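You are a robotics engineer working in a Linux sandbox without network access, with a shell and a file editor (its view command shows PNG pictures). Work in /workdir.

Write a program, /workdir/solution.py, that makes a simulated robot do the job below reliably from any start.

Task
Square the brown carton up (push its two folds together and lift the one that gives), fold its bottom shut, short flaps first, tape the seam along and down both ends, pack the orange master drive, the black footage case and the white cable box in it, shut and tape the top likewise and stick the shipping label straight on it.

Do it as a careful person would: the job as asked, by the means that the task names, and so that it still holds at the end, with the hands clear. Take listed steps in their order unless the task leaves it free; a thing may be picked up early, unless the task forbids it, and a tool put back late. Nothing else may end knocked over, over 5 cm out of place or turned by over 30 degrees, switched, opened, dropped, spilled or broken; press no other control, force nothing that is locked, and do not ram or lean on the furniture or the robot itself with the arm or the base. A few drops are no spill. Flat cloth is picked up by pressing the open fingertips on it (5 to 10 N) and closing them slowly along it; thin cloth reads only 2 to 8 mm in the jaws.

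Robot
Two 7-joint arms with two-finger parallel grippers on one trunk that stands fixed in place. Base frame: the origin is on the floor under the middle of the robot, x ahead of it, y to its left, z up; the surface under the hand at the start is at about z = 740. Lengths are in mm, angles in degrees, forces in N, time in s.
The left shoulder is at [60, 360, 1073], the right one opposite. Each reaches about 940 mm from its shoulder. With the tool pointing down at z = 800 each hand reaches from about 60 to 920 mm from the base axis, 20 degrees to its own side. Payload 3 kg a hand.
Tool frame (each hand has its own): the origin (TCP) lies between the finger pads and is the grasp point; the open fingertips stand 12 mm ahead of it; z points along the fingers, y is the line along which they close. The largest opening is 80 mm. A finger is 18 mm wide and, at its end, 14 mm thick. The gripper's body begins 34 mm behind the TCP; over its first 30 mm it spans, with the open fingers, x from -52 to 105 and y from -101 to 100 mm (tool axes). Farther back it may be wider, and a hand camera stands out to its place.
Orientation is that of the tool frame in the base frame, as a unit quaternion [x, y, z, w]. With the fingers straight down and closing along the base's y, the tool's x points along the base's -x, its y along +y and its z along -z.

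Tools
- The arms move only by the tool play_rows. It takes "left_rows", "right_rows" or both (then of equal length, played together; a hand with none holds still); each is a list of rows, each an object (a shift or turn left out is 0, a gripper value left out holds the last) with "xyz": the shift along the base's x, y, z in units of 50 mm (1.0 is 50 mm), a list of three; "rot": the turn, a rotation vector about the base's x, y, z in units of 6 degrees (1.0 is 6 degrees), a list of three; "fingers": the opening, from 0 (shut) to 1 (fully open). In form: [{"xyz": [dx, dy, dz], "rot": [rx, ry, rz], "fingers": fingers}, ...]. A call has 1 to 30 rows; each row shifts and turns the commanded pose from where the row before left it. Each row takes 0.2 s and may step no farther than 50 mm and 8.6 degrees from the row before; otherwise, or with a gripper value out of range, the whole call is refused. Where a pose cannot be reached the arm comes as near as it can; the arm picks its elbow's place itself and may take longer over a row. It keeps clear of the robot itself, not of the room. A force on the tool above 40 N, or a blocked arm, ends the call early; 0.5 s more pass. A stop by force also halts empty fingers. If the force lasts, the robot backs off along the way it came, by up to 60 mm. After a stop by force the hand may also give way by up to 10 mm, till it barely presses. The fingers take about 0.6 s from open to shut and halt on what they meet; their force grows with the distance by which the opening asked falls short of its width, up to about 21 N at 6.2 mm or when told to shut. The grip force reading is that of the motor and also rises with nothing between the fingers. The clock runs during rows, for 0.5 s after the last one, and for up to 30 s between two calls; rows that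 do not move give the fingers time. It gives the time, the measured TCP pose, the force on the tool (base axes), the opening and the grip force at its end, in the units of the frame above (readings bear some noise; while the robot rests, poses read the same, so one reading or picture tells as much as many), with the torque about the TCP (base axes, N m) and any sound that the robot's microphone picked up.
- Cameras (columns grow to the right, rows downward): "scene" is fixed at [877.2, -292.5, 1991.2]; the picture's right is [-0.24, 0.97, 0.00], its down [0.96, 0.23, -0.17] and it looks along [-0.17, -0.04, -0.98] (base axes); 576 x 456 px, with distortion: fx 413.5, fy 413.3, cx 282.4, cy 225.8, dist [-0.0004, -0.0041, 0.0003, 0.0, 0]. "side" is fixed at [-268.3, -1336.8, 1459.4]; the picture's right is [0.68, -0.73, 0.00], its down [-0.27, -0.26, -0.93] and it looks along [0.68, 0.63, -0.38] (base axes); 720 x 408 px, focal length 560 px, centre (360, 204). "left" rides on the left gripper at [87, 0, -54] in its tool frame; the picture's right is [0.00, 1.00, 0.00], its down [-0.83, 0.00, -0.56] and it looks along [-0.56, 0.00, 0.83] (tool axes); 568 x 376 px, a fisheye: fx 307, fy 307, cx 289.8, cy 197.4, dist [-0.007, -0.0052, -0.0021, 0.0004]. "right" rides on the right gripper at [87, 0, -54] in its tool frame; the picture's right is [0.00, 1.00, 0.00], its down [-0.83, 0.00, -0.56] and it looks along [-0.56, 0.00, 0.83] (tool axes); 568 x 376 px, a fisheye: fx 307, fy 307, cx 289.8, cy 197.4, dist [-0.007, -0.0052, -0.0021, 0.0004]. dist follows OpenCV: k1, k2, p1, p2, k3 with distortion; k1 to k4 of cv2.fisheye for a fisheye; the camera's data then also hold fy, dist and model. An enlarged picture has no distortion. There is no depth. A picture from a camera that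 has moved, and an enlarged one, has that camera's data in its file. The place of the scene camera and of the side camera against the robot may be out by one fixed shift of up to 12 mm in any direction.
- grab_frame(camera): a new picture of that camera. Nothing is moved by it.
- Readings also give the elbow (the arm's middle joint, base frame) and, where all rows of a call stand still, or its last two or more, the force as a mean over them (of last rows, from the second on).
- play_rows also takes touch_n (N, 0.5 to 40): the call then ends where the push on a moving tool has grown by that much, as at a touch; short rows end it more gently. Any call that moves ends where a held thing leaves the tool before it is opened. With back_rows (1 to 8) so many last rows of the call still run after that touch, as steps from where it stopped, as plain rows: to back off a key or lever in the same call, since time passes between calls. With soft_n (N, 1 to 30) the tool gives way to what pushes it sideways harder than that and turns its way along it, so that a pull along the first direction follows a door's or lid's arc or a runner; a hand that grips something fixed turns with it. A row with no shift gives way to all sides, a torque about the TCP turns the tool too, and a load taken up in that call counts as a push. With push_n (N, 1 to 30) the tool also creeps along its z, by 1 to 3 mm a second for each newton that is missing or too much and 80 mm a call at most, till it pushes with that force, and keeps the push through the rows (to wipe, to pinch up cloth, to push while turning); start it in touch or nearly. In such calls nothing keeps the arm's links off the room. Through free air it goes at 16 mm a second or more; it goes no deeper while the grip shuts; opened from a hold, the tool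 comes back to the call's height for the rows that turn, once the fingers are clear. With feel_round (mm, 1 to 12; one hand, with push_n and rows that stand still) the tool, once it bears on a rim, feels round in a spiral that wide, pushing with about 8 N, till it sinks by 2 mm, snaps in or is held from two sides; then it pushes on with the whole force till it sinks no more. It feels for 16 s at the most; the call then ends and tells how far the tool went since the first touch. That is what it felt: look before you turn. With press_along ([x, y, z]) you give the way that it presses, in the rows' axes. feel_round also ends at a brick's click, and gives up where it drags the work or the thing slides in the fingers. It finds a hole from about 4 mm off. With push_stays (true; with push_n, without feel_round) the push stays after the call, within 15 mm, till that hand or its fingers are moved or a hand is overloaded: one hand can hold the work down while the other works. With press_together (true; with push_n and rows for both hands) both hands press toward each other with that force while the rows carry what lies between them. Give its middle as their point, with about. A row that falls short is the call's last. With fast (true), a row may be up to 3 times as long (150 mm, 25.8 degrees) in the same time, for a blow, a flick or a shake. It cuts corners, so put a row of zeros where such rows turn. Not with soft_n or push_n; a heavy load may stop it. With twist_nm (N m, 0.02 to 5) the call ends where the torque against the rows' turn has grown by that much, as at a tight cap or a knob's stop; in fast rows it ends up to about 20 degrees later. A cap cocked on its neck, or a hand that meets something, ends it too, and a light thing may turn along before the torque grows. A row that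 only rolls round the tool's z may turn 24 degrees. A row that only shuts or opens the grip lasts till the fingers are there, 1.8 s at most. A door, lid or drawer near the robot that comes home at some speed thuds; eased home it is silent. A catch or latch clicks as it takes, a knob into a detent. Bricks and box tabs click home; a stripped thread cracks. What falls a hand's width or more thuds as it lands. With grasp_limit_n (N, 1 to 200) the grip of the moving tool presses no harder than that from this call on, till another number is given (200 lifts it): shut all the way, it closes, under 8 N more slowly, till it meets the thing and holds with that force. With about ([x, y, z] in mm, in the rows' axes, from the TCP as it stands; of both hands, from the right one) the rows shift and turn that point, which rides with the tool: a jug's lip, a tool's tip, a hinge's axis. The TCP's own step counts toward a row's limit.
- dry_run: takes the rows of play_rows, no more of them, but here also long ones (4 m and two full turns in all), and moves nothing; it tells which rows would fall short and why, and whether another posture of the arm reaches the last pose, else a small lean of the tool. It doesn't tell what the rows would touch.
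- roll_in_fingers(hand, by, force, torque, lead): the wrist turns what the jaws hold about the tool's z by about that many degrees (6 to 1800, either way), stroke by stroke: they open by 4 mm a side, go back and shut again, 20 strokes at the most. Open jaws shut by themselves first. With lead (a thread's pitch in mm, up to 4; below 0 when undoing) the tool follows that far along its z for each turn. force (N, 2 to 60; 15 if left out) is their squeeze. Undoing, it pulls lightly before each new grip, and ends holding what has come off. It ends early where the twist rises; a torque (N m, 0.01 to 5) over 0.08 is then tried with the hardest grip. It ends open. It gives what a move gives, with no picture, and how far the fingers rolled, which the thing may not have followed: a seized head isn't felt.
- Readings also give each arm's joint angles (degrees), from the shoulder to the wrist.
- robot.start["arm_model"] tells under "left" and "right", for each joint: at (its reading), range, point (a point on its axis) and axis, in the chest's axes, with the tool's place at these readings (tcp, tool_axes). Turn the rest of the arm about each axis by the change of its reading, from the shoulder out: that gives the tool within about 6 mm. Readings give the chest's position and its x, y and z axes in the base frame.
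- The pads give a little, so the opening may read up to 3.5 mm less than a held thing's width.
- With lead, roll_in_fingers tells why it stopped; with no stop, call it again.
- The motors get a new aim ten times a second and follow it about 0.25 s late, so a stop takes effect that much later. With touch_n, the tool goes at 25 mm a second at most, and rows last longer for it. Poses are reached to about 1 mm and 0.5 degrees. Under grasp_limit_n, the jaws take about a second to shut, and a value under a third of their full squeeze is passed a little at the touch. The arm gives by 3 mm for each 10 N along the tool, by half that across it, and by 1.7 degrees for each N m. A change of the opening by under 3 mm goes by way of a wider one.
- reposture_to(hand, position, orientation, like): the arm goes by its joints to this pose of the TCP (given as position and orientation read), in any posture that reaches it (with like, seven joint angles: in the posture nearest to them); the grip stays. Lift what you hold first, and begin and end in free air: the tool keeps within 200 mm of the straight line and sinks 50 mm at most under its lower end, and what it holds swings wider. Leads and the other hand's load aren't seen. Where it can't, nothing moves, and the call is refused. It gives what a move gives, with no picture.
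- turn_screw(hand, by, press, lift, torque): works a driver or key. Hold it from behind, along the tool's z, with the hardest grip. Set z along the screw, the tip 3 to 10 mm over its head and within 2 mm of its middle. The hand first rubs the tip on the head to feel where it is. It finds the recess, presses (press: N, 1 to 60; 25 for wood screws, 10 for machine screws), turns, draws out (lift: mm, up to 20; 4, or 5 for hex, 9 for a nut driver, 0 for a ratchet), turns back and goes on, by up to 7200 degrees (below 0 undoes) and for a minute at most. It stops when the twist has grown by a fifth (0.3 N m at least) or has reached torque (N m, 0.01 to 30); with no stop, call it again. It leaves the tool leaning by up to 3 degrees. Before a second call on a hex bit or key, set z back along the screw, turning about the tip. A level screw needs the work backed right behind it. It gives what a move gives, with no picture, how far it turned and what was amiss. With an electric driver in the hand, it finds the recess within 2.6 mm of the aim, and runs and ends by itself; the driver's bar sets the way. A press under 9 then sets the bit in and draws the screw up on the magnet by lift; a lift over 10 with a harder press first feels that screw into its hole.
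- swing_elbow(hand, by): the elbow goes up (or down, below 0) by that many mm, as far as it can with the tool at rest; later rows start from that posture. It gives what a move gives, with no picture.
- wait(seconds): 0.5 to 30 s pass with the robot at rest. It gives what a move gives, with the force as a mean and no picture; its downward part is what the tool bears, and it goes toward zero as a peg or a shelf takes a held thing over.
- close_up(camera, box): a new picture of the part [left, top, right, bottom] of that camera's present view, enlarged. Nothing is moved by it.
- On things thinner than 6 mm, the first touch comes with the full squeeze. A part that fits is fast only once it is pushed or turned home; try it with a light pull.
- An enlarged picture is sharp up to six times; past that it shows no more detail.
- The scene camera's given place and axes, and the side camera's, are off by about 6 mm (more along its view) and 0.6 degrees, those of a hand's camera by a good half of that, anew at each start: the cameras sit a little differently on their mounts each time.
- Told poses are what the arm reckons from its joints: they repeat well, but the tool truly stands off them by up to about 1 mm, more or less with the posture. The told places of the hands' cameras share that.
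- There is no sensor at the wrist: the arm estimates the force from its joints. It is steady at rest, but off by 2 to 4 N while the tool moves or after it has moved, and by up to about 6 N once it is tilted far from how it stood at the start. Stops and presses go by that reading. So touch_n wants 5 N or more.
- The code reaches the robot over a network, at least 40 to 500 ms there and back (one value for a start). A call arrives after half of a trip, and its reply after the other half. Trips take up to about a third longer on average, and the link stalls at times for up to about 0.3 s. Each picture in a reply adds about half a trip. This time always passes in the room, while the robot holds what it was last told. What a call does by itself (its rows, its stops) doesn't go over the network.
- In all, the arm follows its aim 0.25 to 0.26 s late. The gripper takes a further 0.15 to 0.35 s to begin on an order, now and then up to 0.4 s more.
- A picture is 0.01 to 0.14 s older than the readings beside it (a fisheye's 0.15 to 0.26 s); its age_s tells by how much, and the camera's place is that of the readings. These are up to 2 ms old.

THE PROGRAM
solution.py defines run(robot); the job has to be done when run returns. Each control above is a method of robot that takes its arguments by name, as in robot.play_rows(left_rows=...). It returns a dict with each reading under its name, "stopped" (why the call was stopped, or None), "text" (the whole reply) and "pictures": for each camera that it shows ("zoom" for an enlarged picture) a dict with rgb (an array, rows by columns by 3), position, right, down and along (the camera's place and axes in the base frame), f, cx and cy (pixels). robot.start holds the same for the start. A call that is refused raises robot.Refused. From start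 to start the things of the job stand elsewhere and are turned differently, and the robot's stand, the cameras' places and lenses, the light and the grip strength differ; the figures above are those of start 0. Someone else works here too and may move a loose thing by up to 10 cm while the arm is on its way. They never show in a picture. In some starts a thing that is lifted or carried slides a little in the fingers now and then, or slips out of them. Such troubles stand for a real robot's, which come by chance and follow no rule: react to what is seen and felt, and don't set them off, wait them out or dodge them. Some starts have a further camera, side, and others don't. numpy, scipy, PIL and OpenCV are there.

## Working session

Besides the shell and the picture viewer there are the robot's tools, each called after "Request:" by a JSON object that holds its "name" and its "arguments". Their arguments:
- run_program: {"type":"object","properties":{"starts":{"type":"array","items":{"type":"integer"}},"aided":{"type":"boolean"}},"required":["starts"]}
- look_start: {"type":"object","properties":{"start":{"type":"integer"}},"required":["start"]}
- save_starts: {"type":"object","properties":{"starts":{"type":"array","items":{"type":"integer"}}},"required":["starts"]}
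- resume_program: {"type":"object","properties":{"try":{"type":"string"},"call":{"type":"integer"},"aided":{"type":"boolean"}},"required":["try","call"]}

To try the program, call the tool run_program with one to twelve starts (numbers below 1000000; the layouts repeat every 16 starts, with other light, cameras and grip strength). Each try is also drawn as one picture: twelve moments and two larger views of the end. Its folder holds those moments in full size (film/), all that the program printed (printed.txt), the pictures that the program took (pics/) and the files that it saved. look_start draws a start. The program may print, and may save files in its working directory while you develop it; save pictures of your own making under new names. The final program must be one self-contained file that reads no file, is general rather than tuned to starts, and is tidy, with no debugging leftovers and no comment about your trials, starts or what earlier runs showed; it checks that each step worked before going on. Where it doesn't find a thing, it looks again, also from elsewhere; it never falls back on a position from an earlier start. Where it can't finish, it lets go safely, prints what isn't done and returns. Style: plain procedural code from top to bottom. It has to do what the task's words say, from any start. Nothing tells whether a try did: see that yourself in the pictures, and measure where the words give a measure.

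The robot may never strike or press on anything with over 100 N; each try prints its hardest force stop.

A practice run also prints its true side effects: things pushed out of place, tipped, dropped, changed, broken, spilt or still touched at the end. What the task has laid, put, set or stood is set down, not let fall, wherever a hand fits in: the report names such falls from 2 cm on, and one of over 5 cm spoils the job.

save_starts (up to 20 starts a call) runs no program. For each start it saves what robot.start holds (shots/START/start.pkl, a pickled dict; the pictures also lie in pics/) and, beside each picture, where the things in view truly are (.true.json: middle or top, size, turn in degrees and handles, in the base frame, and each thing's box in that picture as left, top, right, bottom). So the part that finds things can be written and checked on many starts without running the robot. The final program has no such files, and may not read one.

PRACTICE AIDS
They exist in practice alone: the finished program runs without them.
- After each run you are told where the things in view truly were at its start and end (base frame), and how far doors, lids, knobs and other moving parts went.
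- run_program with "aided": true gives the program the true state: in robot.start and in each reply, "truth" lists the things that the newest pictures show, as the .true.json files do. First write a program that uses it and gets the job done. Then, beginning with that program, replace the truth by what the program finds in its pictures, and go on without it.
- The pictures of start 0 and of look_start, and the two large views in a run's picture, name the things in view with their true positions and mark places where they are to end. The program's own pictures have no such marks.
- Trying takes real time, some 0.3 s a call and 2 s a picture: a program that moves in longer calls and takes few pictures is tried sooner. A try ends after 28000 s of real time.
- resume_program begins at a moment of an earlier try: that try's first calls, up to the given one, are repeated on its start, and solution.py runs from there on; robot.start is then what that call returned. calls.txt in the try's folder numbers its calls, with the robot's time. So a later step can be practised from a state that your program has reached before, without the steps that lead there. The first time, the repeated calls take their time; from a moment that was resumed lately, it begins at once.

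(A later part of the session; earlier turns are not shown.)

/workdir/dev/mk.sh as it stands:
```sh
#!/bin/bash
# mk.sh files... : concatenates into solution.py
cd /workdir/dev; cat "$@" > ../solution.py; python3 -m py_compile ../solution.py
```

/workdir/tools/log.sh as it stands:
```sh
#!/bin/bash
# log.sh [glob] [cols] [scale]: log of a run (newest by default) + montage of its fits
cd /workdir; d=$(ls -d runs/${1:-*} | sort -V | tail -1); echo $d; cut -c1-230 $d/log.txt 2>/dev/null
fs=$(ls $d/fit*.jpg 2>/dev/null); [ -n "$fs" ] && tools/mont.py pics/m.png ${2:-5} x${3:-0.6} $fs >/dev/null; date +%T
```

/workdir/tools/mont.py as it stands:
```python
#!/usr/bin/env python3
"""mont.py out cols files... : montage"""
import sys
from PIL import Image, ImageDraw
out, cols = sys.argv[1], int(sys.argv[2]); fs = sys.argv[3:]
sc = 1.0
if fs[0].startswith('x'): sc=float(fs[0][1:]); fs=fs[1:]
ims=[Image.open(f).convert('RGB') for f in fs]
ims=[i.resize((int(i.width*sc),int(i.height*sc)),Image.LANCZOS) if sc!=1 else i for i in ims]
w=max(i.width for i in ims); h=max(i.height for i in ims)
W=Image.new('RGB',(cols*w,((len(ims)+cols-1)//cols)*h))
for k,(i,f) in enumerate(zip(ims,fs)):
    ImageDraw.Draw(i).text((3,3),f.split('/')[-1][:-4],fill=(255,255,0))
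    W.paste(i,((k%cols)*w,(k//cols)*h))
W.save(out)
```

```bash
cd /workdir; tools/log.sh
```

```text
runs/032_start2
== 1 square the carton up [call 20] t=32.2 real=0
item orange master drive [483.3   7.3 -24. ] 1.07
item black footage case [451.3 129.9  12. ] 0.41
item white cable box [569.9 214.9 -12. ] 0.48
flat [ 580.8 -271.7  -90.1] [51.3  0.4]
bared 0 [27.1 26.8]
[33] touched 1.3,-0.5 |l 557,-48,758 F-0,1,0 |r 556,-476,762 F-0,2,2 o20  
[34] pushed |l 558,-57,758 d2,7,-2 F-2,18,3 |r 556,-467,765 d-0,-7,1 F-1,-14,-0 o22  
[36] 55 |l 557,-55,762 d1,2,-2 F1,7,-1 |r 556,-398,899 d-0,-2,2 F-0,-6,2 o21 rw56 
[39] 88 |l 556,-165,780 d1,-0,2 F1,3,-0 |r 556,-416,932 d1,-2,6 F-4,-0,14 o20 rw96 
[44] 130 |l 516,-90,979 F0,2,1 |r 555,-299,888 F0,-0,2 o20 rw133 
== 2 stand the carton bottom up [call 47] t=101.5 real=119
[51] carton 581.5,-295.6,-90.3,68.5 c0.30 yaw -90.0 
[55] beside |l 583,-178,860 F0,4,1 q18,48,28,96,128,30,-32 |r 580,-475,860 F-6,1,0 q-20,34,-14,117,75,87,-21 rw75 
[56] squeezed |l 582,-188,861 d1,4,1 F-1,11,4 |r 580,-465,862 d-0,-3,2 F-4,-4,4 rw89 
[57] rolled |l 603,-129,884 d1,3,-2 F-1,10,-0 q8,48,29,95,78,48,92 |r 647,-402,886 d-0,-4,-0 F0,-3,2 q-10,56,-14,71,52,117,80 rw90 
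== 3 fold the bottom shut [call 60] t=140.8 real=156
[64] carton 597.0,-270.3,-80.5,0.4 c0.31 yaw -81.0 
[69] bent |l 604,-150,902 d-2,-2,1 F2,-2,1 o20 |r 644,-381,901 d-1,3,0 F-2,6,2 o21 lb156 rb156 rw90 
[76] carton 598.2,-279.3,-80.3,7.1 c0.24 yaw -80.0 
[79] pinched |r 512,-294,996 F-1,-1,2 o3 lb88 rb88 rw89 
[80] slid |r 609,-355,997 F-1,-1,0 o3 lb88 rb88 rw88 
[85] carton 595.9,-271.4,9.9,-3.6 c0.22 yaw 10.0 
[87] long |l 574,-152,1002 F2,2,1 q6,32,42,103,-3,29,-39 |r 617,-393,1003 F0,3,1 q-24,12,13,114,27,68,-124 lb88 rb88 rw88 
[88] 20 |l 583,-196,1004 F1,8,-0 |r 610,-349,1005 d1,-4,0 F1,-6,-1 bb20 fb21 lb88 rb88 rw88 
[89] 90 |l 590,-242,949 d-0,0,3 F1,6,6 |r 602,-303,949 d1,-3,3 F0,-3,7 bb89 fb88 lb90 rb90 rw88 
[91] 90 |l 590,-243,948 d-1,0,2 F0,5,5 |r 602,-302,949 d1,-2,2 F-2,-2,7 bb90 fb89 lb90 rb90 rw88 
[93] 90 |l 590,-242,948 d-1,1,2 F0,6,4 |r 602,-303,948 d1,-3,2 F1,-1,7 bb90 fb89 lb90 rb90 rw88 
== 4 tape the bottom [call 95] t=229.3 real=263
[99] carton 589.7,-274.5,9.8,2.1 c0.28 yaw 10.0 
[104] held |l 514,-289,947 d-0,-1,6 F1,-0,10 o59 q-83,-68,117,70,33,56,58 bb90 fb90 lb90 rb90 rw88 
bared 0 [30.6 27.6]
[108] gun |r 568,-641,769 F-0,0,2 o22 bb90 fb90 lb90 rb90 
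[111] far |l 514,-289,947 d-0,-2,5 F1,1,10 o60 q-83,-68,117,69,33,56,58 |r 770,-243,1057 F-4,5,0 o22 q-23,54,25,67,64,96,63 bb90 fb90 lb90 rb90 rw88 
[112] pressed |l 514,-289,947 d-1,-1,5 F-1,1,10 o60 |r 747,-247,1058 d2,1,2 e2.0 F2,6,-3 o22 bb90 fb90 lb90 rb90 rw88 
[113] corner |l 513,-289,947 d-2,-2,5 F-1,0,9 o60 |r 727,-248,1127 d0,2,5 F0,5,7 o22 bb90 fb90 lb90 rb90 rip3
[114] mid |l 513,-289,947 d-2,-2,5 F-0,1,9 o60 |r 602,-270,1129 d-1,2,4 F-1,6,4 o22 bb90 fb90 lb90 rb90 rip6
[116] side |l 577,-199,947 d0,0,4 F-0,3,6 o60 |r 602,-270,1129 d-1,2,4 F-3,4,5 o22 bb90 fb90 lb90 rb90 rw88 rip6
[118] near |l 577,-199,947 d0,-0,4 F1,3,5 o60 q-103,-42,141,95,91,42,-96 |r 353,-313,1076 d1,3,1 F-2,5,2 o22 q-49,-11,18,152,58,116,-25 bb90 fb90 lb90 rb90 rw88 rip12
[119] down |l 577,-199,947 d0,0,4 F1,3,5 o60 |r 332,-317,997 d1,2,3 e3.3 F-5,3,14 o30 bb90 fb90 lb90 rb90 rw88 rip14
[120] cut |l 577,-199,947 d0,1,4 F1,4,5 o60 |r 389,-307,1047 d1,3,6 e5.6 F-7,4,19 o33 bb90 fb90 lb90 rb90 rw88 rip16
   [122] extra {'heard': 'rip, snap'}
rips 18 True
== 5 turn the carton over [call 128] t=325.7 real=514
[132] carton 587.7,-273.5,9.9,2.1 c0.27 yaw 10.0 
[136] beside |l 568,-162,880 F2,2,1 q43,37,1,106,151,38,-30 |r 607,-385,880 F-6,4,2 q-16,33,-7,115,72,85,-17 bb90 fb90 lb90 rb90 rw88 
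[137] squeezed |l 571,-172,880 d0,3,0 F0,8,1 |r 606,-376,880 d1,-4,0 F-3,-3,1 bb90 fb90 lb90 rb90 rw88 
[138] rolled |l 604,-168,874 d1,3,1 F-1,9,2 q25,49,12,88,90,55,93 |r 637,-372,874 d1,-4,0 F1,-3,3 q-9,54,-11,78,52,112,79 bb90 fb90 lb90 rb90 rw88 
[141] beside |l 572,-162,868 d1,2,0 F2,3,-0 q38,41,5,109,164,56,-76 |r 609,-387,868 F-7,2,-0 q-24,38,-1,115,80,91,-55 bb90 fb90 lb90 rb90 rw88 
[142] squeezed |l 574,-172,868 d-0,5,-0 F-1,9,3 |r 607,-378,869 d0,-5,2 F-4,-3,3 bb90 fb90 lb90 rb90 rw88 
[143] rolled |l 578,-168,832 d-1,4,-0 F-1,9,2 q13,52,34,95,95,26,45 |r 613,-372,833 d2,-3,1 F1,-1,1 q-12,44,-7,100,55,90,40 bb90 fb90 lb90 rb90 rw88 
== 6 pack the orange master drive [call 146] t=381.8 real=592
[150] carton 595.8,-270.8,8.9,-2.7 c0.32 yaw -171.0 
[153] pinched |r 609,-356,912 F1,1,1 o3 fb90 lb90 rb90 rw88 
[154] slid |r 564,-286,914 F1,-2,-0 o3 fb90 lb90 rb90 rw88 
[159] carton 520.6,-212.9,30.1,-3.2 c0.29 yaw -150.0 
item orange master drive [483.3   7.3 -24. ] 1.07
item black footage case [451.3 129.9  12. ] 0.41
item white cable box [567.  215.6 -12. ] 0.48
hand sees [ 2.2 -0.9  0.3] 1.18
[167] item |l 490,4,765 F1,1,1 o56 bb90 fb90 lb90 rb90 rw88 
[168] over |l 570,-218,982 F1,-0,-3 o56 q31,53,40,63,-57,79,14 fb90 lb90 rw88 
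   [169] extra {'the left forearm leant on something, up to 42 N': '', 'hardest press of base, trunk or arm so far': '40 N'}
   [169] STOP stopped in row 24 (left hand): the arm was blocked (forearm on something outside); the commanded pose is now the measure
CRASH Unfinished('stopped in row 24 (left hand): the arm was blocked (forearm on something outside); the commanded pose is now the measured one') require:106 < move:156 < go:162 < pack_item:1033 < pack_drive:1049 < run:1113
[169] then |l 571,-223,821 F2,0,-4 o56 q33,65,34,64,-63,66,21 |r 150,-740,1120 F-1,2,-0 o49 q-76,-30,-0,141,-0,69,-2 bb90 fb90 lb90 rb90 
15:35:57
```

```bash
cd /workdir && ls && wc -l src/*.py && cat mk.sh
```

```text
__pycache__
dev
mk.sh
pics
runs
shots
solution.py
src
start0
tools
   91 src/a_base.py
  107 src/b_motion.py
  130 src/c_vision.py
  224 src/d_find.py
   60 src/dbg.py
  289 src/e_carton.py
   83 src/f_tape.py
  148 src/g_pack.py
    6 src/h_label.py
   37 src/z_run.py
 1175 total
#!/bin/bash
# mk.sh final | mk.sh LAST [run step] : builds solution.py
cd /workdir/src
if [ "$1" = final ]; then cat [a-z]_*.py | grep -v '#D$' > ../solution.py
else (cat [a-z]_*.py dbg.py; echo "LAST = ${1:-99}"; [ -n "$2" ] && echo "RESUME = ('$2', $3)" || echo "RESUME = None"; [ -f extra.py ] && cat extra.py) > ../solution.py
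[ -n "$2" ] && grep "^== $3 " ../runs/$2/log.txt
fi; python3 -m py_compile ../solution.py
```

```bash
cd /workdir && cat src/a_base.py src/b_motion.py
```

```text
"""Squares up a flat carton, shuts and tapes its bottom, packs it, shuts and tapes its top and labels it.

Lengths are in mm, angles in degrees. A pose is (position, rotation matrix); a spot is (x, y, yaw) on the table.
"""
import cv2
import numpy as np
from scipy.ndimage import map_coordinates
from scipy.optimize import least_squares, minimize
from scipy.spatial.transform import Rotation

X, Y, Z = np.eye(3)
DOWN = np.diag([-1.0, 1.0, -1.0])
SIDE = {'left': 1, 'right': -1}
SHOULDER = {'left': (60, 360), 'right': (60, -360)}

TABLE, MAT = 740.0, 744.0
MAT_SIZE = (370, 960)

# The carton: card thickness, half its inside, half its walls' height (to the long and the short flaps' creases).
CARD = 3.6
HALF_LONG, HALF_SHORT = 120.0, 85.0
LONG_CREASE, SHORT_CREASE, FLAP = 51.0, 47.0, 85.0
FLAT_SIZE = (2 * (HALF_LONG + HALF_SHORT), 2 * (LONG_CREASE + FLAP))

# Height of the walls' middle as the carton lies on a long wall or a short one, or stands on flaps or on its bottom.
ON_LONG_WALL = MAT + HALF_SHORT + CARD
ON_SHORT_WALL = MAT + HALF_LONG + CARD
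ON_FLAPS = MAT + LONG_CREASE + FLAP
ON_BOTTOM = MAT + LONG_CREASE + CARD / 2

ITEMS = {
    'orange master drive': dict(size=(105, 56, 22), tone='warm', sticker=36),
    'black footage case': dict(size=(85, 50, 24), tone='dark', sticker=31),
    'white cable box': dict(size=(110, 52, 32), tone='bright', sticker=0),
}
CARRY_Z = ON_BOTTOM + LONG_CREASE + FLAP + 48
LABEL_SIZE, LABEL_Z = (114, 76), 819.0
FINGER_FACE = np.array([9.0, 0.0, 2.0])

# Parts of the tape gun, seen from the point where its handle is held: x toward the roller, y toward the roll.
ROLLER, ROLL, HANDLE = np.array([[178.0, -35, 0], [73, 25, 0], [-49.5, 0, 0]])
ROLLER_RADIUS, GUN_Z = 12.0, 768.0

state = {}


class Unfinished(Exception):
    """A step could not be done."""


# ---------------------------------------------------------------- geometry

def vec(*values):
    return np.array(values, float)


def rot(axis, angle):
    return Rotation.from_rotvec(np.radians(angle) * np.asarray(axis, float) / np.linalg.norm(axis)).as_matrix()


def sin(angle):
    return np.sin(np.radians(angle))


def cos(angle):
    return np.cos(np.radians(angle))


def wrap(angle, period=360):
    return (angle + period / 2) % period - period / 2


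def at(spot, points):
    """Points given in a spot's own axes, in the base frame."""
    c, s = cos(spot[2]), sin(spot[2])
    return np.asarray(points, float) @ np.array([[c, s, 0], [-s, c, 0], [0, 0, 1]]) + (spot[0], spot[1], 0)


def within(spot, points):
    """Points of the base frame in a spot's own axes."""
    return (np.asarray(points, float) - (spot[0], spot[1], 0)) @ rot(Z, spot[2])


def pose_at(spot, position, rotation):
    return at(spot, position), rot(Z, spot[2]) @ rotation


def block(length, width, *heights):
    """Corners of a centred rectangle at each of the heights."""
    return np.array([(i * length / 2, j * width / 2, z) for z in heights for i in (-1, 1) for j in (-1, 1)])


# ---------------------------------------------------------------- moving

def call(control, **arguments):
    reply = getattr(state['robot'], control)(**arguments)
    if 'left_position' in reply:
        state['reply'] = reply
    state['heard'] += str(reply.get('heard', ''))
    dbg_reply(control, reply)  #D
    return reply


def require(condition, trouble):
    if not condition:
        raise Unfinished(trouble)


def measured(hand):
    reply = state['reply']
    return vec(*reply[hand + '_position']), Rotation.from_quat(reply[hand + '_orientation']).as_matrix()


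def force(hand):
    return vec(*state['reply'][hand + '_wrist_force'])


def opening(hand):
    return state['reply'][hand + '_opening']


def moved(pose, offset):
    return pose[0] + offset, pose[1]


def raised(poses, height):
    return {hand: moved(pose, height * Z) for hand, pose in poses.items()}


def move(*ways, step=40, turn=8, grip=None, may_stop=False, **options):
    """Takes the hands through the ways, each a pose for every moving hand. Tells whether they got to the end."""
    hands = list(ways[0])
    track = {hand: [state['aim'][hand]] for hand in hands}
    rows = {hand: [] for hand in hands}
    for way in ways:
        legs = {hand: (way[hand][0] - track[hand][-1][0],
                       Rotation.from_matrix(way[hand][1] @ track[hand][-1][1].T).as_rotvec(degrees=True))
                for hand in hands}
        count = max(1, *(int(np.ceil(max(np.linalg.norm(d) / step, np.linalg.norm(w) / turn))) for d, w in legs.values()))
        for hand, (distance, angle) in legs.items():
            row = {'xyz': (distance / count / 50).tolist(), 'rot': (angle / count / 6).tolist()}
            if grip is not None:
                row['fingers'] = (grip[hand] if isinstance(grip, dict) else grip) / 80
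            rows[hand] += [row] * count
            twist = Rotation.from_rotvec(angle / count, degrees=True).as_matrix()
            for _ in range(count):
                position, rotation = track[hand][-1]
                track[hand].append((position + distance / count, twist @ rotation))
    total = len(rows[hands[0]])
    for first in range(0, total, 30):
        reply = call('play_rows', **{hand + '_rows': rows[hand][first:first + 30] for hand in hands}, **options)
        trouble = reply['stopped'] or next((key for key in reply if 'out of reach' in key), None)
        for hand in hands:
            state['aim'][hand] = measured(hand) if trouble else track[hand][min(first + 30, total)]
        if trouble:
            require(may_stop, trouble)
            return False
    return True


def go(hand, *poses, **options):
    return move(*({hand: pose} for pose in poses), **options)


def shift(hand, offset, **options):
    return go(hand, moved(state['aim'][hand], offset), **options)


def fingers(width, *hands, **options):
    return move({hand: state['aim'][hand] for hand in hands}, grip=width, **options)


def touch(hand, offset, step=1.0, push=6):
    """Creeps by the offset at most. Tells whether the hand met something."""
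    return not shift(hand, offset, step=step, touch_n=push, may_stop=True)


def reposture(hand, pose, like):
    reply = call('reposture_to', hand=hand, position=pose[0].tolist(), like=list(like),
                 orientation=Rotation.from_matrix(pose[1]).as_quat().tolist())
    state['aim'][hand] = measured(hand) if reply['stopped'] else pose
    require(not reply['stopped'], reply['stopped'])


def gate(*hands):
    """High poses beside the work, on the way to and from the parking places."""
    return {hand: (vec(440, SIDE[hand] * 540, 1120), rot(Z, SIDE[hand] * 25) @ DOWN) for hand in hands}


def park():
    """Takes both arms out of the scene camera's sight, and into the posture that all steps begin with."""
    places = {hand: (vec(150, s * 740, 1120), rot(Z, s * 75) @ DOWN) for hand, s in SIDE.items()}
    places = {hand: pose for hand, pose in places.items() if np.linalg.norm(state['aim'][hand][0] - pose[0]) > 1}
    if places:
        move(gate(*places), places, step=49, may_stop=True)
    for hand, pose in places.items():
        reposture(hand, pose, (-74, -30, 0, 140, 0, 70, 0))
```

```bash
cd /workdir && cat src/c_vision.py src/d_find.py
```

```text
# ---------------------------------------------------------------- pictures

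def project(view, points):
    """Picture coordinates of points in the base frame."""
    x, y, z = np.moveaxis((np.asarray(points, float) - view['position']) @ view['axes'], -1, 0)
    k = view.get('dist')
    if view.get('model') == 'fisheye':
        radius = np.hypot(x, y) + 1e-9
        angle = np.arctan2(radius, z)
        scale = angle * np.polyval([k[3], k[2], k[1], k[0], 1], angle ** 2) / radius
    elif k is not None:
        scale = np.polyval([k[4], k[1], k[0], 1], np.minimum((x * x + y * y) / z ** 2, 1.5)) / z
    else:
        scale = 1 / z
    return np.stack([view['cx'] + view['f'] * x * scale, view['cy'] + view.get('fy', view['f']) * y * scale], -1) - 0.5


def as_view(picture, correction=np.zeros(6)):
    """A picture with its camera's place and axes, shifted and turned by the correction."""
    axes = np.column_stack([picture['right'], picture['down'], picture['along']])
    turn = Rotation.from_rotvec(correction[3:], degrees=True).as_matrix()
    return dict(picture, position=picture['position'] + correction[:3], axes=turn @ axes)


def tone(view, kind):
    """How warm, green, red, bright or dark each pixel is. Logarithms make contrasts independent of the light."""
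    r, g, b = np.moveaxis(np.log(view['rgb'].astype(np.float32) + 12), -1, 0)
    return {'warm': r - b, 'green': g - r, 'red': r - g, 'bright': (r + b) / 2, 'dark': -g}[kind]


def rectify(view, image, centre, rows, columns, reach, grain):
    """The image redrawn on a square of a plane, grain mm a pixel; NaN where the picture does not show it."""
    steps = np.arange(-round(reach / grain), round(reach / grain) + 1) * grain
    points = centre + steps[:, None, None] * rows + steps[None, :, None] * columns
    pixels = project(view, points).astype(np.float32)
    return cv2.remap(image, pixels[..., 0], pixels[..., 1], cv2.INTER_LINEAR, borderValue=np.nan), points


def find_patches(view, kind, patches, centre, reach, yaws=range(-90, 90, 6), allowed=None, grain=3):
    """Spot and contrast of the best match for level rectangles (u, v, length, width) that stand out on all sides."""
    image = tone(view, kind)
    margin = np.abs(patches).max() + 5 * grain
    best = (None, -np.inf)
    for yaw in yaws:
        flat, points = rectify(view, image, centre, rot(Z, yaw) @ X, rot(Z, yaw) @ Y, reach + margin, grain)
        inner, outer = np.nan_to_num(flat, nan=image.min()), np.nan_to_num(flat, nan=np.median(image))
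        contrasts = []
        for patch in np.array(patches) / grain:
            half = np.round(patch[2:] / 2).astype(int)
            for step, size in (((1, 0), (2 * half[1] - 1, 3)), ((0, 1), (3, 2 * half[0] - 1))):
                bands = cv2.blur(inner, size), cv2.blur(outer, size)
                for sign in (-1, 1):
                    inside, outside = (np.roll(band, -np.round(patch[:2] + sign * (half + gap) * step).astype(int), (0, 1))
                                       for band, gap in zip(bands, (-2, 3)))
                    contrasts.append(inside - outside)
        response = np.sort(np.reshape(contrasts, (-1, 4, *flat.shape)), 1)[:, :2].mean(1).min(0)
        response[np.linalg.norm(points - centre, axis=-1) > reach] = -9
        if allowed:
            response[~allowed(points)] = -9
        index = np.unravel_index(response.argmax(), response.shape)
        if response[index] > best[1]:
            best = (vec(*points[index][:2], yaw), float(response[index]))
    return best


def edge_contrasts(view, image, corners, offset):
    """For each edge of the corners' outline in the picture: its length, and its inner less its outer tone."""
    pixels = project(view, corners)
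    hull = pixels[cv2.convexHull(pixels.astype(np.float32), returnPoints=False)[:, 0]]
    edges = np.roll(hull, -1, 0) - hull
    lengths = np.linalg.norm(edges, axis=1) + 1e-9
    outward = (edges[:, ::-1] * (1, -1) * offset / lengths[:, None])[:, None]
    points = hull[:, None] + edges[:, None] * np.linspace(0.06, 0.94, 24)[:, None]
    inner, outer = (map_coordinates(image, (points + s * outward).T[::-1], order=1, mode='nearest') for s in (-1, 1))
    return lengths, (inner - outer).mean(0)


def fit_outline(view, kind, shape, guesses, blurs=(8, 4, 1.5), either_sign=False):
    """Moves the spot, and the shape's own further values, until the shape's outlines lie on edges of the picture.

    Gives the values and the mean contrast along the outlines.
    """
    image, guesses = tone(view, kind), np.atleast_2d(guesses).astype(float)
    values = guesses[0]
    corners = shape(*values[3:])[0]
    per_mm = view['f'] / np.linalg.norm(at(values, corners.mean(0)) - view['position'])
    units = np.ones(len(values))
    units[2:] = np.degrees(2 / np.ptp(corners[:, :2], axis=0).max())

    def misfit(trial, blurred, offset):
        parts = [edge_contrasts(view, blurred, at(trial, part), offset) for part in shape(*trial[3:])]
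        lengths, contrasts = np.concatenate(parts, axis=1)
        return -np.average(np.tanh(2 * (np.abs(contrasts) if either_sign else contrasts)) / 2, weights=lengths)

    for blur in blurs:
        blurred = cv2.GaussianBlur(image, (0, 0), 0.7 * blur * per_mm)
        offset = max(blur * per_mm, 1)
        values = min(guesses, key=lambda guess: misfit(guess, blurred, offset))
        simplex = np.vstack([values, values + np.diag(units) * blur])
        result = minimize(misfit, values, (blurred, offset), 'Nelder-Mead',
                          options={'initial_simplex': simplex, 'xatol': 0.05, 'fatol': 1e-4})
        guesses = [result.x]
    dbg_fit(view, shape, result.x, -result.fun)  #D
    return result.x, -result.fun


def find_fingers(view, position, rotation):
    """Where the upper face of the shut fingertips shows in the picture, or None."""
    grain = 0.4
    flat, points = rectify(view, view['rgb'].min(2).astype(np.float32), position + rotation @ FINGER_FACE,
                           rotation[:, 2], rotation[:, 1], 64, grain)
    template = np.zeros((111, 151), np.float32)
    finger = np.array([(8.2, 9), (13.4, 9), (13.4, -8), (24.5, -25), (24.5, -28), (19.6, -28), (8.2, -10.5)])
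    for s in (-1, 1):
        cv2.fillPoly(template, [np.round((finger * (s, 1) / grain + (75, 70)) * 16).astype(np.int32)], 1, shift=4)
    match = cv2.matchTemplate(np.nan_to_num(flat), cv2.GaussianBlur(template, (0, 0), 1), cv2.TM_CCOEFF_NORMED)
    _, likeness, _, (column, row) = cv2.minMaxLoc(match)
    return project(view, points[row + 70, column + 75]) if likeness > 0.5 else None


def camera_correction(sightings):
    """The shift and turn of the camera that best explain (picture, point, pixel) sightings."""
    def residuals(correction):
        misses = [(project(as_view(picture, correction), point) - pixel)
                  * np.linalg.norm(point - picture['position']) / picture['f'] for picture, point, pixel in sightings]
        return np.r_[np.ravel(misses) / 0.6, correction[:3] / 8, correction[3:] / 0.8]

    fit = least_squares(residuals, np.zeros(6), loss='soft_l1', f_scale=2)
    return fit.x


# ---------------------------------------------------------------- finding things

def overview():
    state['overview'] = as_view(call('grab_frame', camera='scene')['pictures']['scene'], state['correction'])
    return state['overview']


def close_picture(point, radius):
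    """An enlarged picture of what lies within the radius of the point, from the scene camera."""
    view = state['overview']
    size = vec(*view['rgb'].shape[1::-1])
    half = size / 2 * min(1, 2 * view['f'] * radius / np.linalg.norm(point - view['position']) / size.min())
    middle = np.clip(project(view, point), half, size - half)
    return call('close_up', camera='scene', box=[int(v) for v in (*(middle - half), *(middle + half))])['pictures']['zoom']


def close_view(point, radius):
    return as_view(close_picture(point, radius), state['correction'])


def hand_view(hand):
    return as_view(call('grab_frame', camera=hand)['pictures'][hand])


def find_mat():
    view = overview()
    spot, contrast = find_patches(view, 'green', [(0, 0, *MAT_SIZE)], vec(600, -200, MAT), 400, range(-12, 13, 2), grain=8)
    require(contrast > 0.06, 'the packing mat is not to be seen')
    state['mat'] = fit_outline(view, 'green', lambda: [block(*MAT_SIZE, MAT)], spot, (8, 4))[0]


def calibrate():
    """Shows the scene camera the right hand's fingertips in several places, and corrects the camera's pose."""
    rotation = rot(X, 80) @ rot(Z, -90) @ DOWN
    move(gate('right'), {'right': (vec(450, -450, 1120), rot(X, 40) @ rot(Z, -90) @ DOWN)}, step=49, grip=0)
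    sightings = []
    for x, y, z in ((500, -120, 1050), (680, -120, 900), (680, 120, 1050), (500, 120, 880), (590, 0, 860), (590, 0, 1080)):
        go('right', (vec(x, state['mat'][1] + y, z), rotation), step=49, may_stop=True)
        position, held = measured('right')
        picture = close_picture(position, 80)
        pixel = find_fingers(as_view(picture), position, held)
        if pixel is not None:
            sightings.append((picture, position + held @ FINGER_FACE, pixel))
    require(len(sightings) >= 4, 'the scene camera does not show the fingers')
    state['correction'] = camera_correction(sightings)


def find_label(view):
    spot, contrast = find_patches(view, 'bright', [(0, 0, *LABEL_SIZE)], at(state['mat'], (90, 310, LABEL_Z)), 130,
                                  range(-40, 41, 5))
    require(contrast > 0.35, 'the label is not to be seen')
    view = close_view(at(spot, (0, 0, LABEL_Z)), 100)
    state['label'] = fit_outline(view, 'bright', lambda: [block(*LABEL_SIZE, LABEL_Z)], spot, (4, 1.5))[0]


def gun_shape():
    hub = [ROLL + (37 * cos(angle), 37 * sin(angle), GUN_Z + 24) for angle in range(0, 360, 20)]
    return [HANDLE + block(131, 24, GUN_Z - 13, GUN_Z + 9), np.array(hub)]


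def find_gun(view):
    handle, contrast = find_patches(view, 'red', [(0, 0, 131, 27)], at(state['mat'], (0, -280, GUN_Z)), 330,
                                    allowed=on_table)
    require(contrast > 0.3, 'the tape gun is not to be seen')
    guesses = [(*at((*handle[:2], handle[2] + yaw), -HANDLE)[:2], handle[2] + yaw) for yaw in (-4, 0, 4, 176, 180, 184)]
    spot, contrast = fit_outline(close_view(at(handle, (0, 0, GUN_Z)), 190), 'red', gun_shape, guesses, (6, 3, 1.5))
    require(contrast > 0.17, 'the tape gun does not lie on its side')
    state['gun'] = vec(*spot[:2], wrap(spot[2]))


def on_table(points):
    return within(state['mat'], points)[..., 0] > -MAT_SIZE[0] / 2 - 10


def ground(spot):
    """Height of what an item lies on: the mat, the table, or the edge between them."""
    inside = np.min(np.divide(MAT_SIZE, 2) - np.abs(within(state['mat'], (*spot[:2], 0))[:2]))
    return np.interp(inside, (-45, 15), (TABLE, MAT))


def search_item(name, view, centre, reach, allowed=None):
    """Rough spot and contrast of an item; one with a sticker shows as two patches, one at each end."""
    item = ITEMS[name]
    (length, width, height), sticker = item['size'], item['sticker']
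    ends = [(s * (length + sticker) / 4, 0, (length - sticker) / 2, width) for s in (-1, 1)]
    return find_patches(view, item['tone'], ends if sticker else [(0, 0, length, width)], centre + (height - 4) * Z, reach,
                        allowed=allowed)


def fit_item(name, view, spot, base):
    item = ITEMS[name]
    length, width, height = item['size']
    if item['sticker']:
        parts = [np.vstack([block(length, width, base + 4, base + height - 4), block(length - 8, width - 8, base, base + height)])]
    else:
        parts = [block(length, width, base, base + height), block(length, width, base + height)]
    return fit_outline(view, item['tone'], lambda: parts, spot, (5, 2.5, 1), either_sign=not item['sticker'])


def find_item(name, view):
    def allowed(points):
        return on_table(points) & (np.abs(within(state['label'], points)[..., :2] - (26, 0)).max(-1) > 70)

    spot, contrast = search_item(name, view, at(state['mat'], (0, 330, MAT)), 480, allowed)
    dbg('item', name, spot, round(contrast, 2))  #D
    require(contrast > 0.2, f'the {name} is not to be seen')
    view = close_view(at(spot, (0, 0, MAT + 12)), 100)
    state['items'][name] = fit_item(name, view, spot, ground(spot))[0]


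def survey():
    """Finds the label, the tape gun and the items that are still to be packed."""
    park()
    view = overview()
    find_label(view)
    find_gun(view)
    for name in state['items']:
        find_item(name, view)


def flat_shape():
    return [block(*FLAT_SIZE, MAT + 1, MAT + 12)]


def lying_shape(angle):
    """The opened carton on a long wall, its short walls at the angle; the spot is the middle of the lower wall."""
    floor = block(2 * HALF_LONG + CARD, FLAT_SIZE[1], MAT + 1)
    return [np.vstack([floor, floor + vec(cos(angle), 0, sin(angle)) * 2 * HALF_SHORT + 5 * Z])]


def standing_shape(middle, short=0, long=0):
    """The carton with its walls' middle at that height and its upper flaps folded in by these angles."""
    length, width = 2 * (HALF_LONG + CARD), 2 * (HALF_SHORT + CARD)
    corners = np.vstack([
        block(length - 2, width - 2, MAT + 1, middle + SHORT_CREASE),
        block(length - 2 * FLAP * sin(short), width - 14, middle + SHORT_CREASE + FLAP * cos(short)),
        block(length - 12, width - 2 * FLAP * sin(long), middle + LONG_CREASE + FLAP * cos(long)),
        block(length - 12, width, middle + LONG_CREASE)])
    return lambda skew: [corners + np.outer(corners[:, 1] * sin(skew), X)]


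def upended_shape():
    """The carton on a short wall, its shut bottom ahead."""
    return [block(2 * LONG_CREASE + FLAP + 2, 2 * (HALF_SHORT + CARD) - 2, MAT + 2, 2 * ON_SHORT_WALL - MAT - 2) - (FLAP / 2 - 1) * X]


def find_flat_carton():
    """The flat carton's spot; its x runs from the upper short wall to the upper long one."""
    spot, contrast = find_patches(overview(), 'warm', [(0, 0, *FLAT_SIZE)], at(state['mat'], (0, 0, MAT + 10)), 300,
                                  range(-90, 90, 3), grain=6)
    require(contrast > 0.2, 'the flat carton is not to be seen')
    view = close_view(at(spot, (0, 0, MAT)), 270)
    spot = fit_outline(view, 'warm', flat_shape, spot, (8, 4, 2))[0]
    slots = []
    for side in (-1, 1):
        u, v = np.meshgrid(side * (HALF_LONG - HALF_SHORT) + np.arange(-12, 13), np.r_[-125:-60:3, 62:125:3])
        pixels = project(view, at(spot, np.stack([u, v, np.full_like(u, MAT + 11)], -1)))
        profile = map_coordinates(tone(view, 'dark'), pixels.T[::-1], order=1).mean(1)
        slots.append(profile.max() - np.median(profile))
    dbg('flat', spot, np.multiply(slots, 100))  #D
    return vec(*spot[:2], wrap(spot[2] + 90 + (0 if slots[0] > slots[1] else 180)) - 90)


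def find_carton(shape, *values):
    """Parks the arms and finds the carton near where it was left. Gives the fitted further values of its shape."""
    park()
    guess = np.r_[state['carton'], values]
    for radius, offsets, yaws, blurs in ((260, [0], [0], (12, 5, 1.5)), (400, range(-120, 121, 20), range(-30, 31, 10), (12, 5, 2))):
        guesses = [guess + np.r_[x, y, yaw, np.zeros(len(values))] for x in offsets for y in offsets for yaw in yaws]
        fit, contrast = fit_outline(close_view(at(guess, (0, 0, ON_FLAPS)), radius), 'warm', shape, guesses, blurs)
        dbg_carton(fit, contrast)  #D
        if contrast > 0.15:
            state['carton'] = fit[:3]
            return fit[3:]
    raise Unfinished('the carton does not stand as it should')


# ---------------------------------------------------------------- room to work

def fixtures():
    """The label feeder and the tape gun as blocks, each (spot, length, width, top)."""
    def part(spot, offset, *size):
        return (vec(*at(spot, offset)[:2], spot[2]), *size)

    label, gun = state['label'], state['gun']
    return [(label, *LABEL_SIZE, LABEL_Z), part(label, 26 * X, 120, 120, LABEL_Z),
            part(gun, HANDLE, 140, 24, GUN_Z + 13), part(gun, ROLLER + (-25, 12, 0), 75, 50, GUN_Z + 24),
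            *(part(gun, ROLL, 108 * cos(angle), 108 * sin(angle), GUN_Z + 24) for angle in (15, 35, 55, 75))]


def item_blocks(without=None):
    return [(spot, *ITEMS[name]['size'][:2], MAT + ITEMS[name]['size'][2])
            for name, spot in state['items'].items() if name != without]


def obstacles(without=None):
    return fixtures() + item_blocks(without)


def clearance(points, blocks):
    """The least distance of the points from the blocks; below zero if one lies inside."""
    least = np.inf
    for spot, length, width, top in blocks:
        outside = np.abs(within(spot, points)) - (length / 2, width / 2, top)
        least = min(least, np.min(np.linalg.norm(np.maximum(outside, 0), axis=-1) + np.minimum(outside.max(-1), 0)))
    return least


def hand_points(pose, width):
    """Points on the outside of a hand whose fingers are that far apart."""
    points = [(x, s * (width / 2 + y), z) for x in (-10, 10) for s in (-1, 1) for y, z in ((0, 12), (14, 12), (25, -25))]
    points += [(s * x, y, z) for s in (-1, 1) for y in range(-100, 101, 20) for x, z in ((20, -34), (30, -108))]
    points += [(x, y, z) for y in (-15, 15) for x, z in ((-52, -40), (60, -60), (99, -46), (112, -62))]
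    points += [(r * cos(angle), r * sin(angle), z) for r, z in ((55, -150), (110, -190)) for angle in range(0, 360, 30)]
    return pose[0] + np.array(points) @ pose[1].T


def rim_points(spot, length, width):
    """Points round the foot of a rectangle."""
    along = np.linspace(-0.5, 0.5, 17)
    return at(spot, [(u * length, v * width, MAT) for u in along for v in along if max(abs(u), abs(v)) == 0.5])
```

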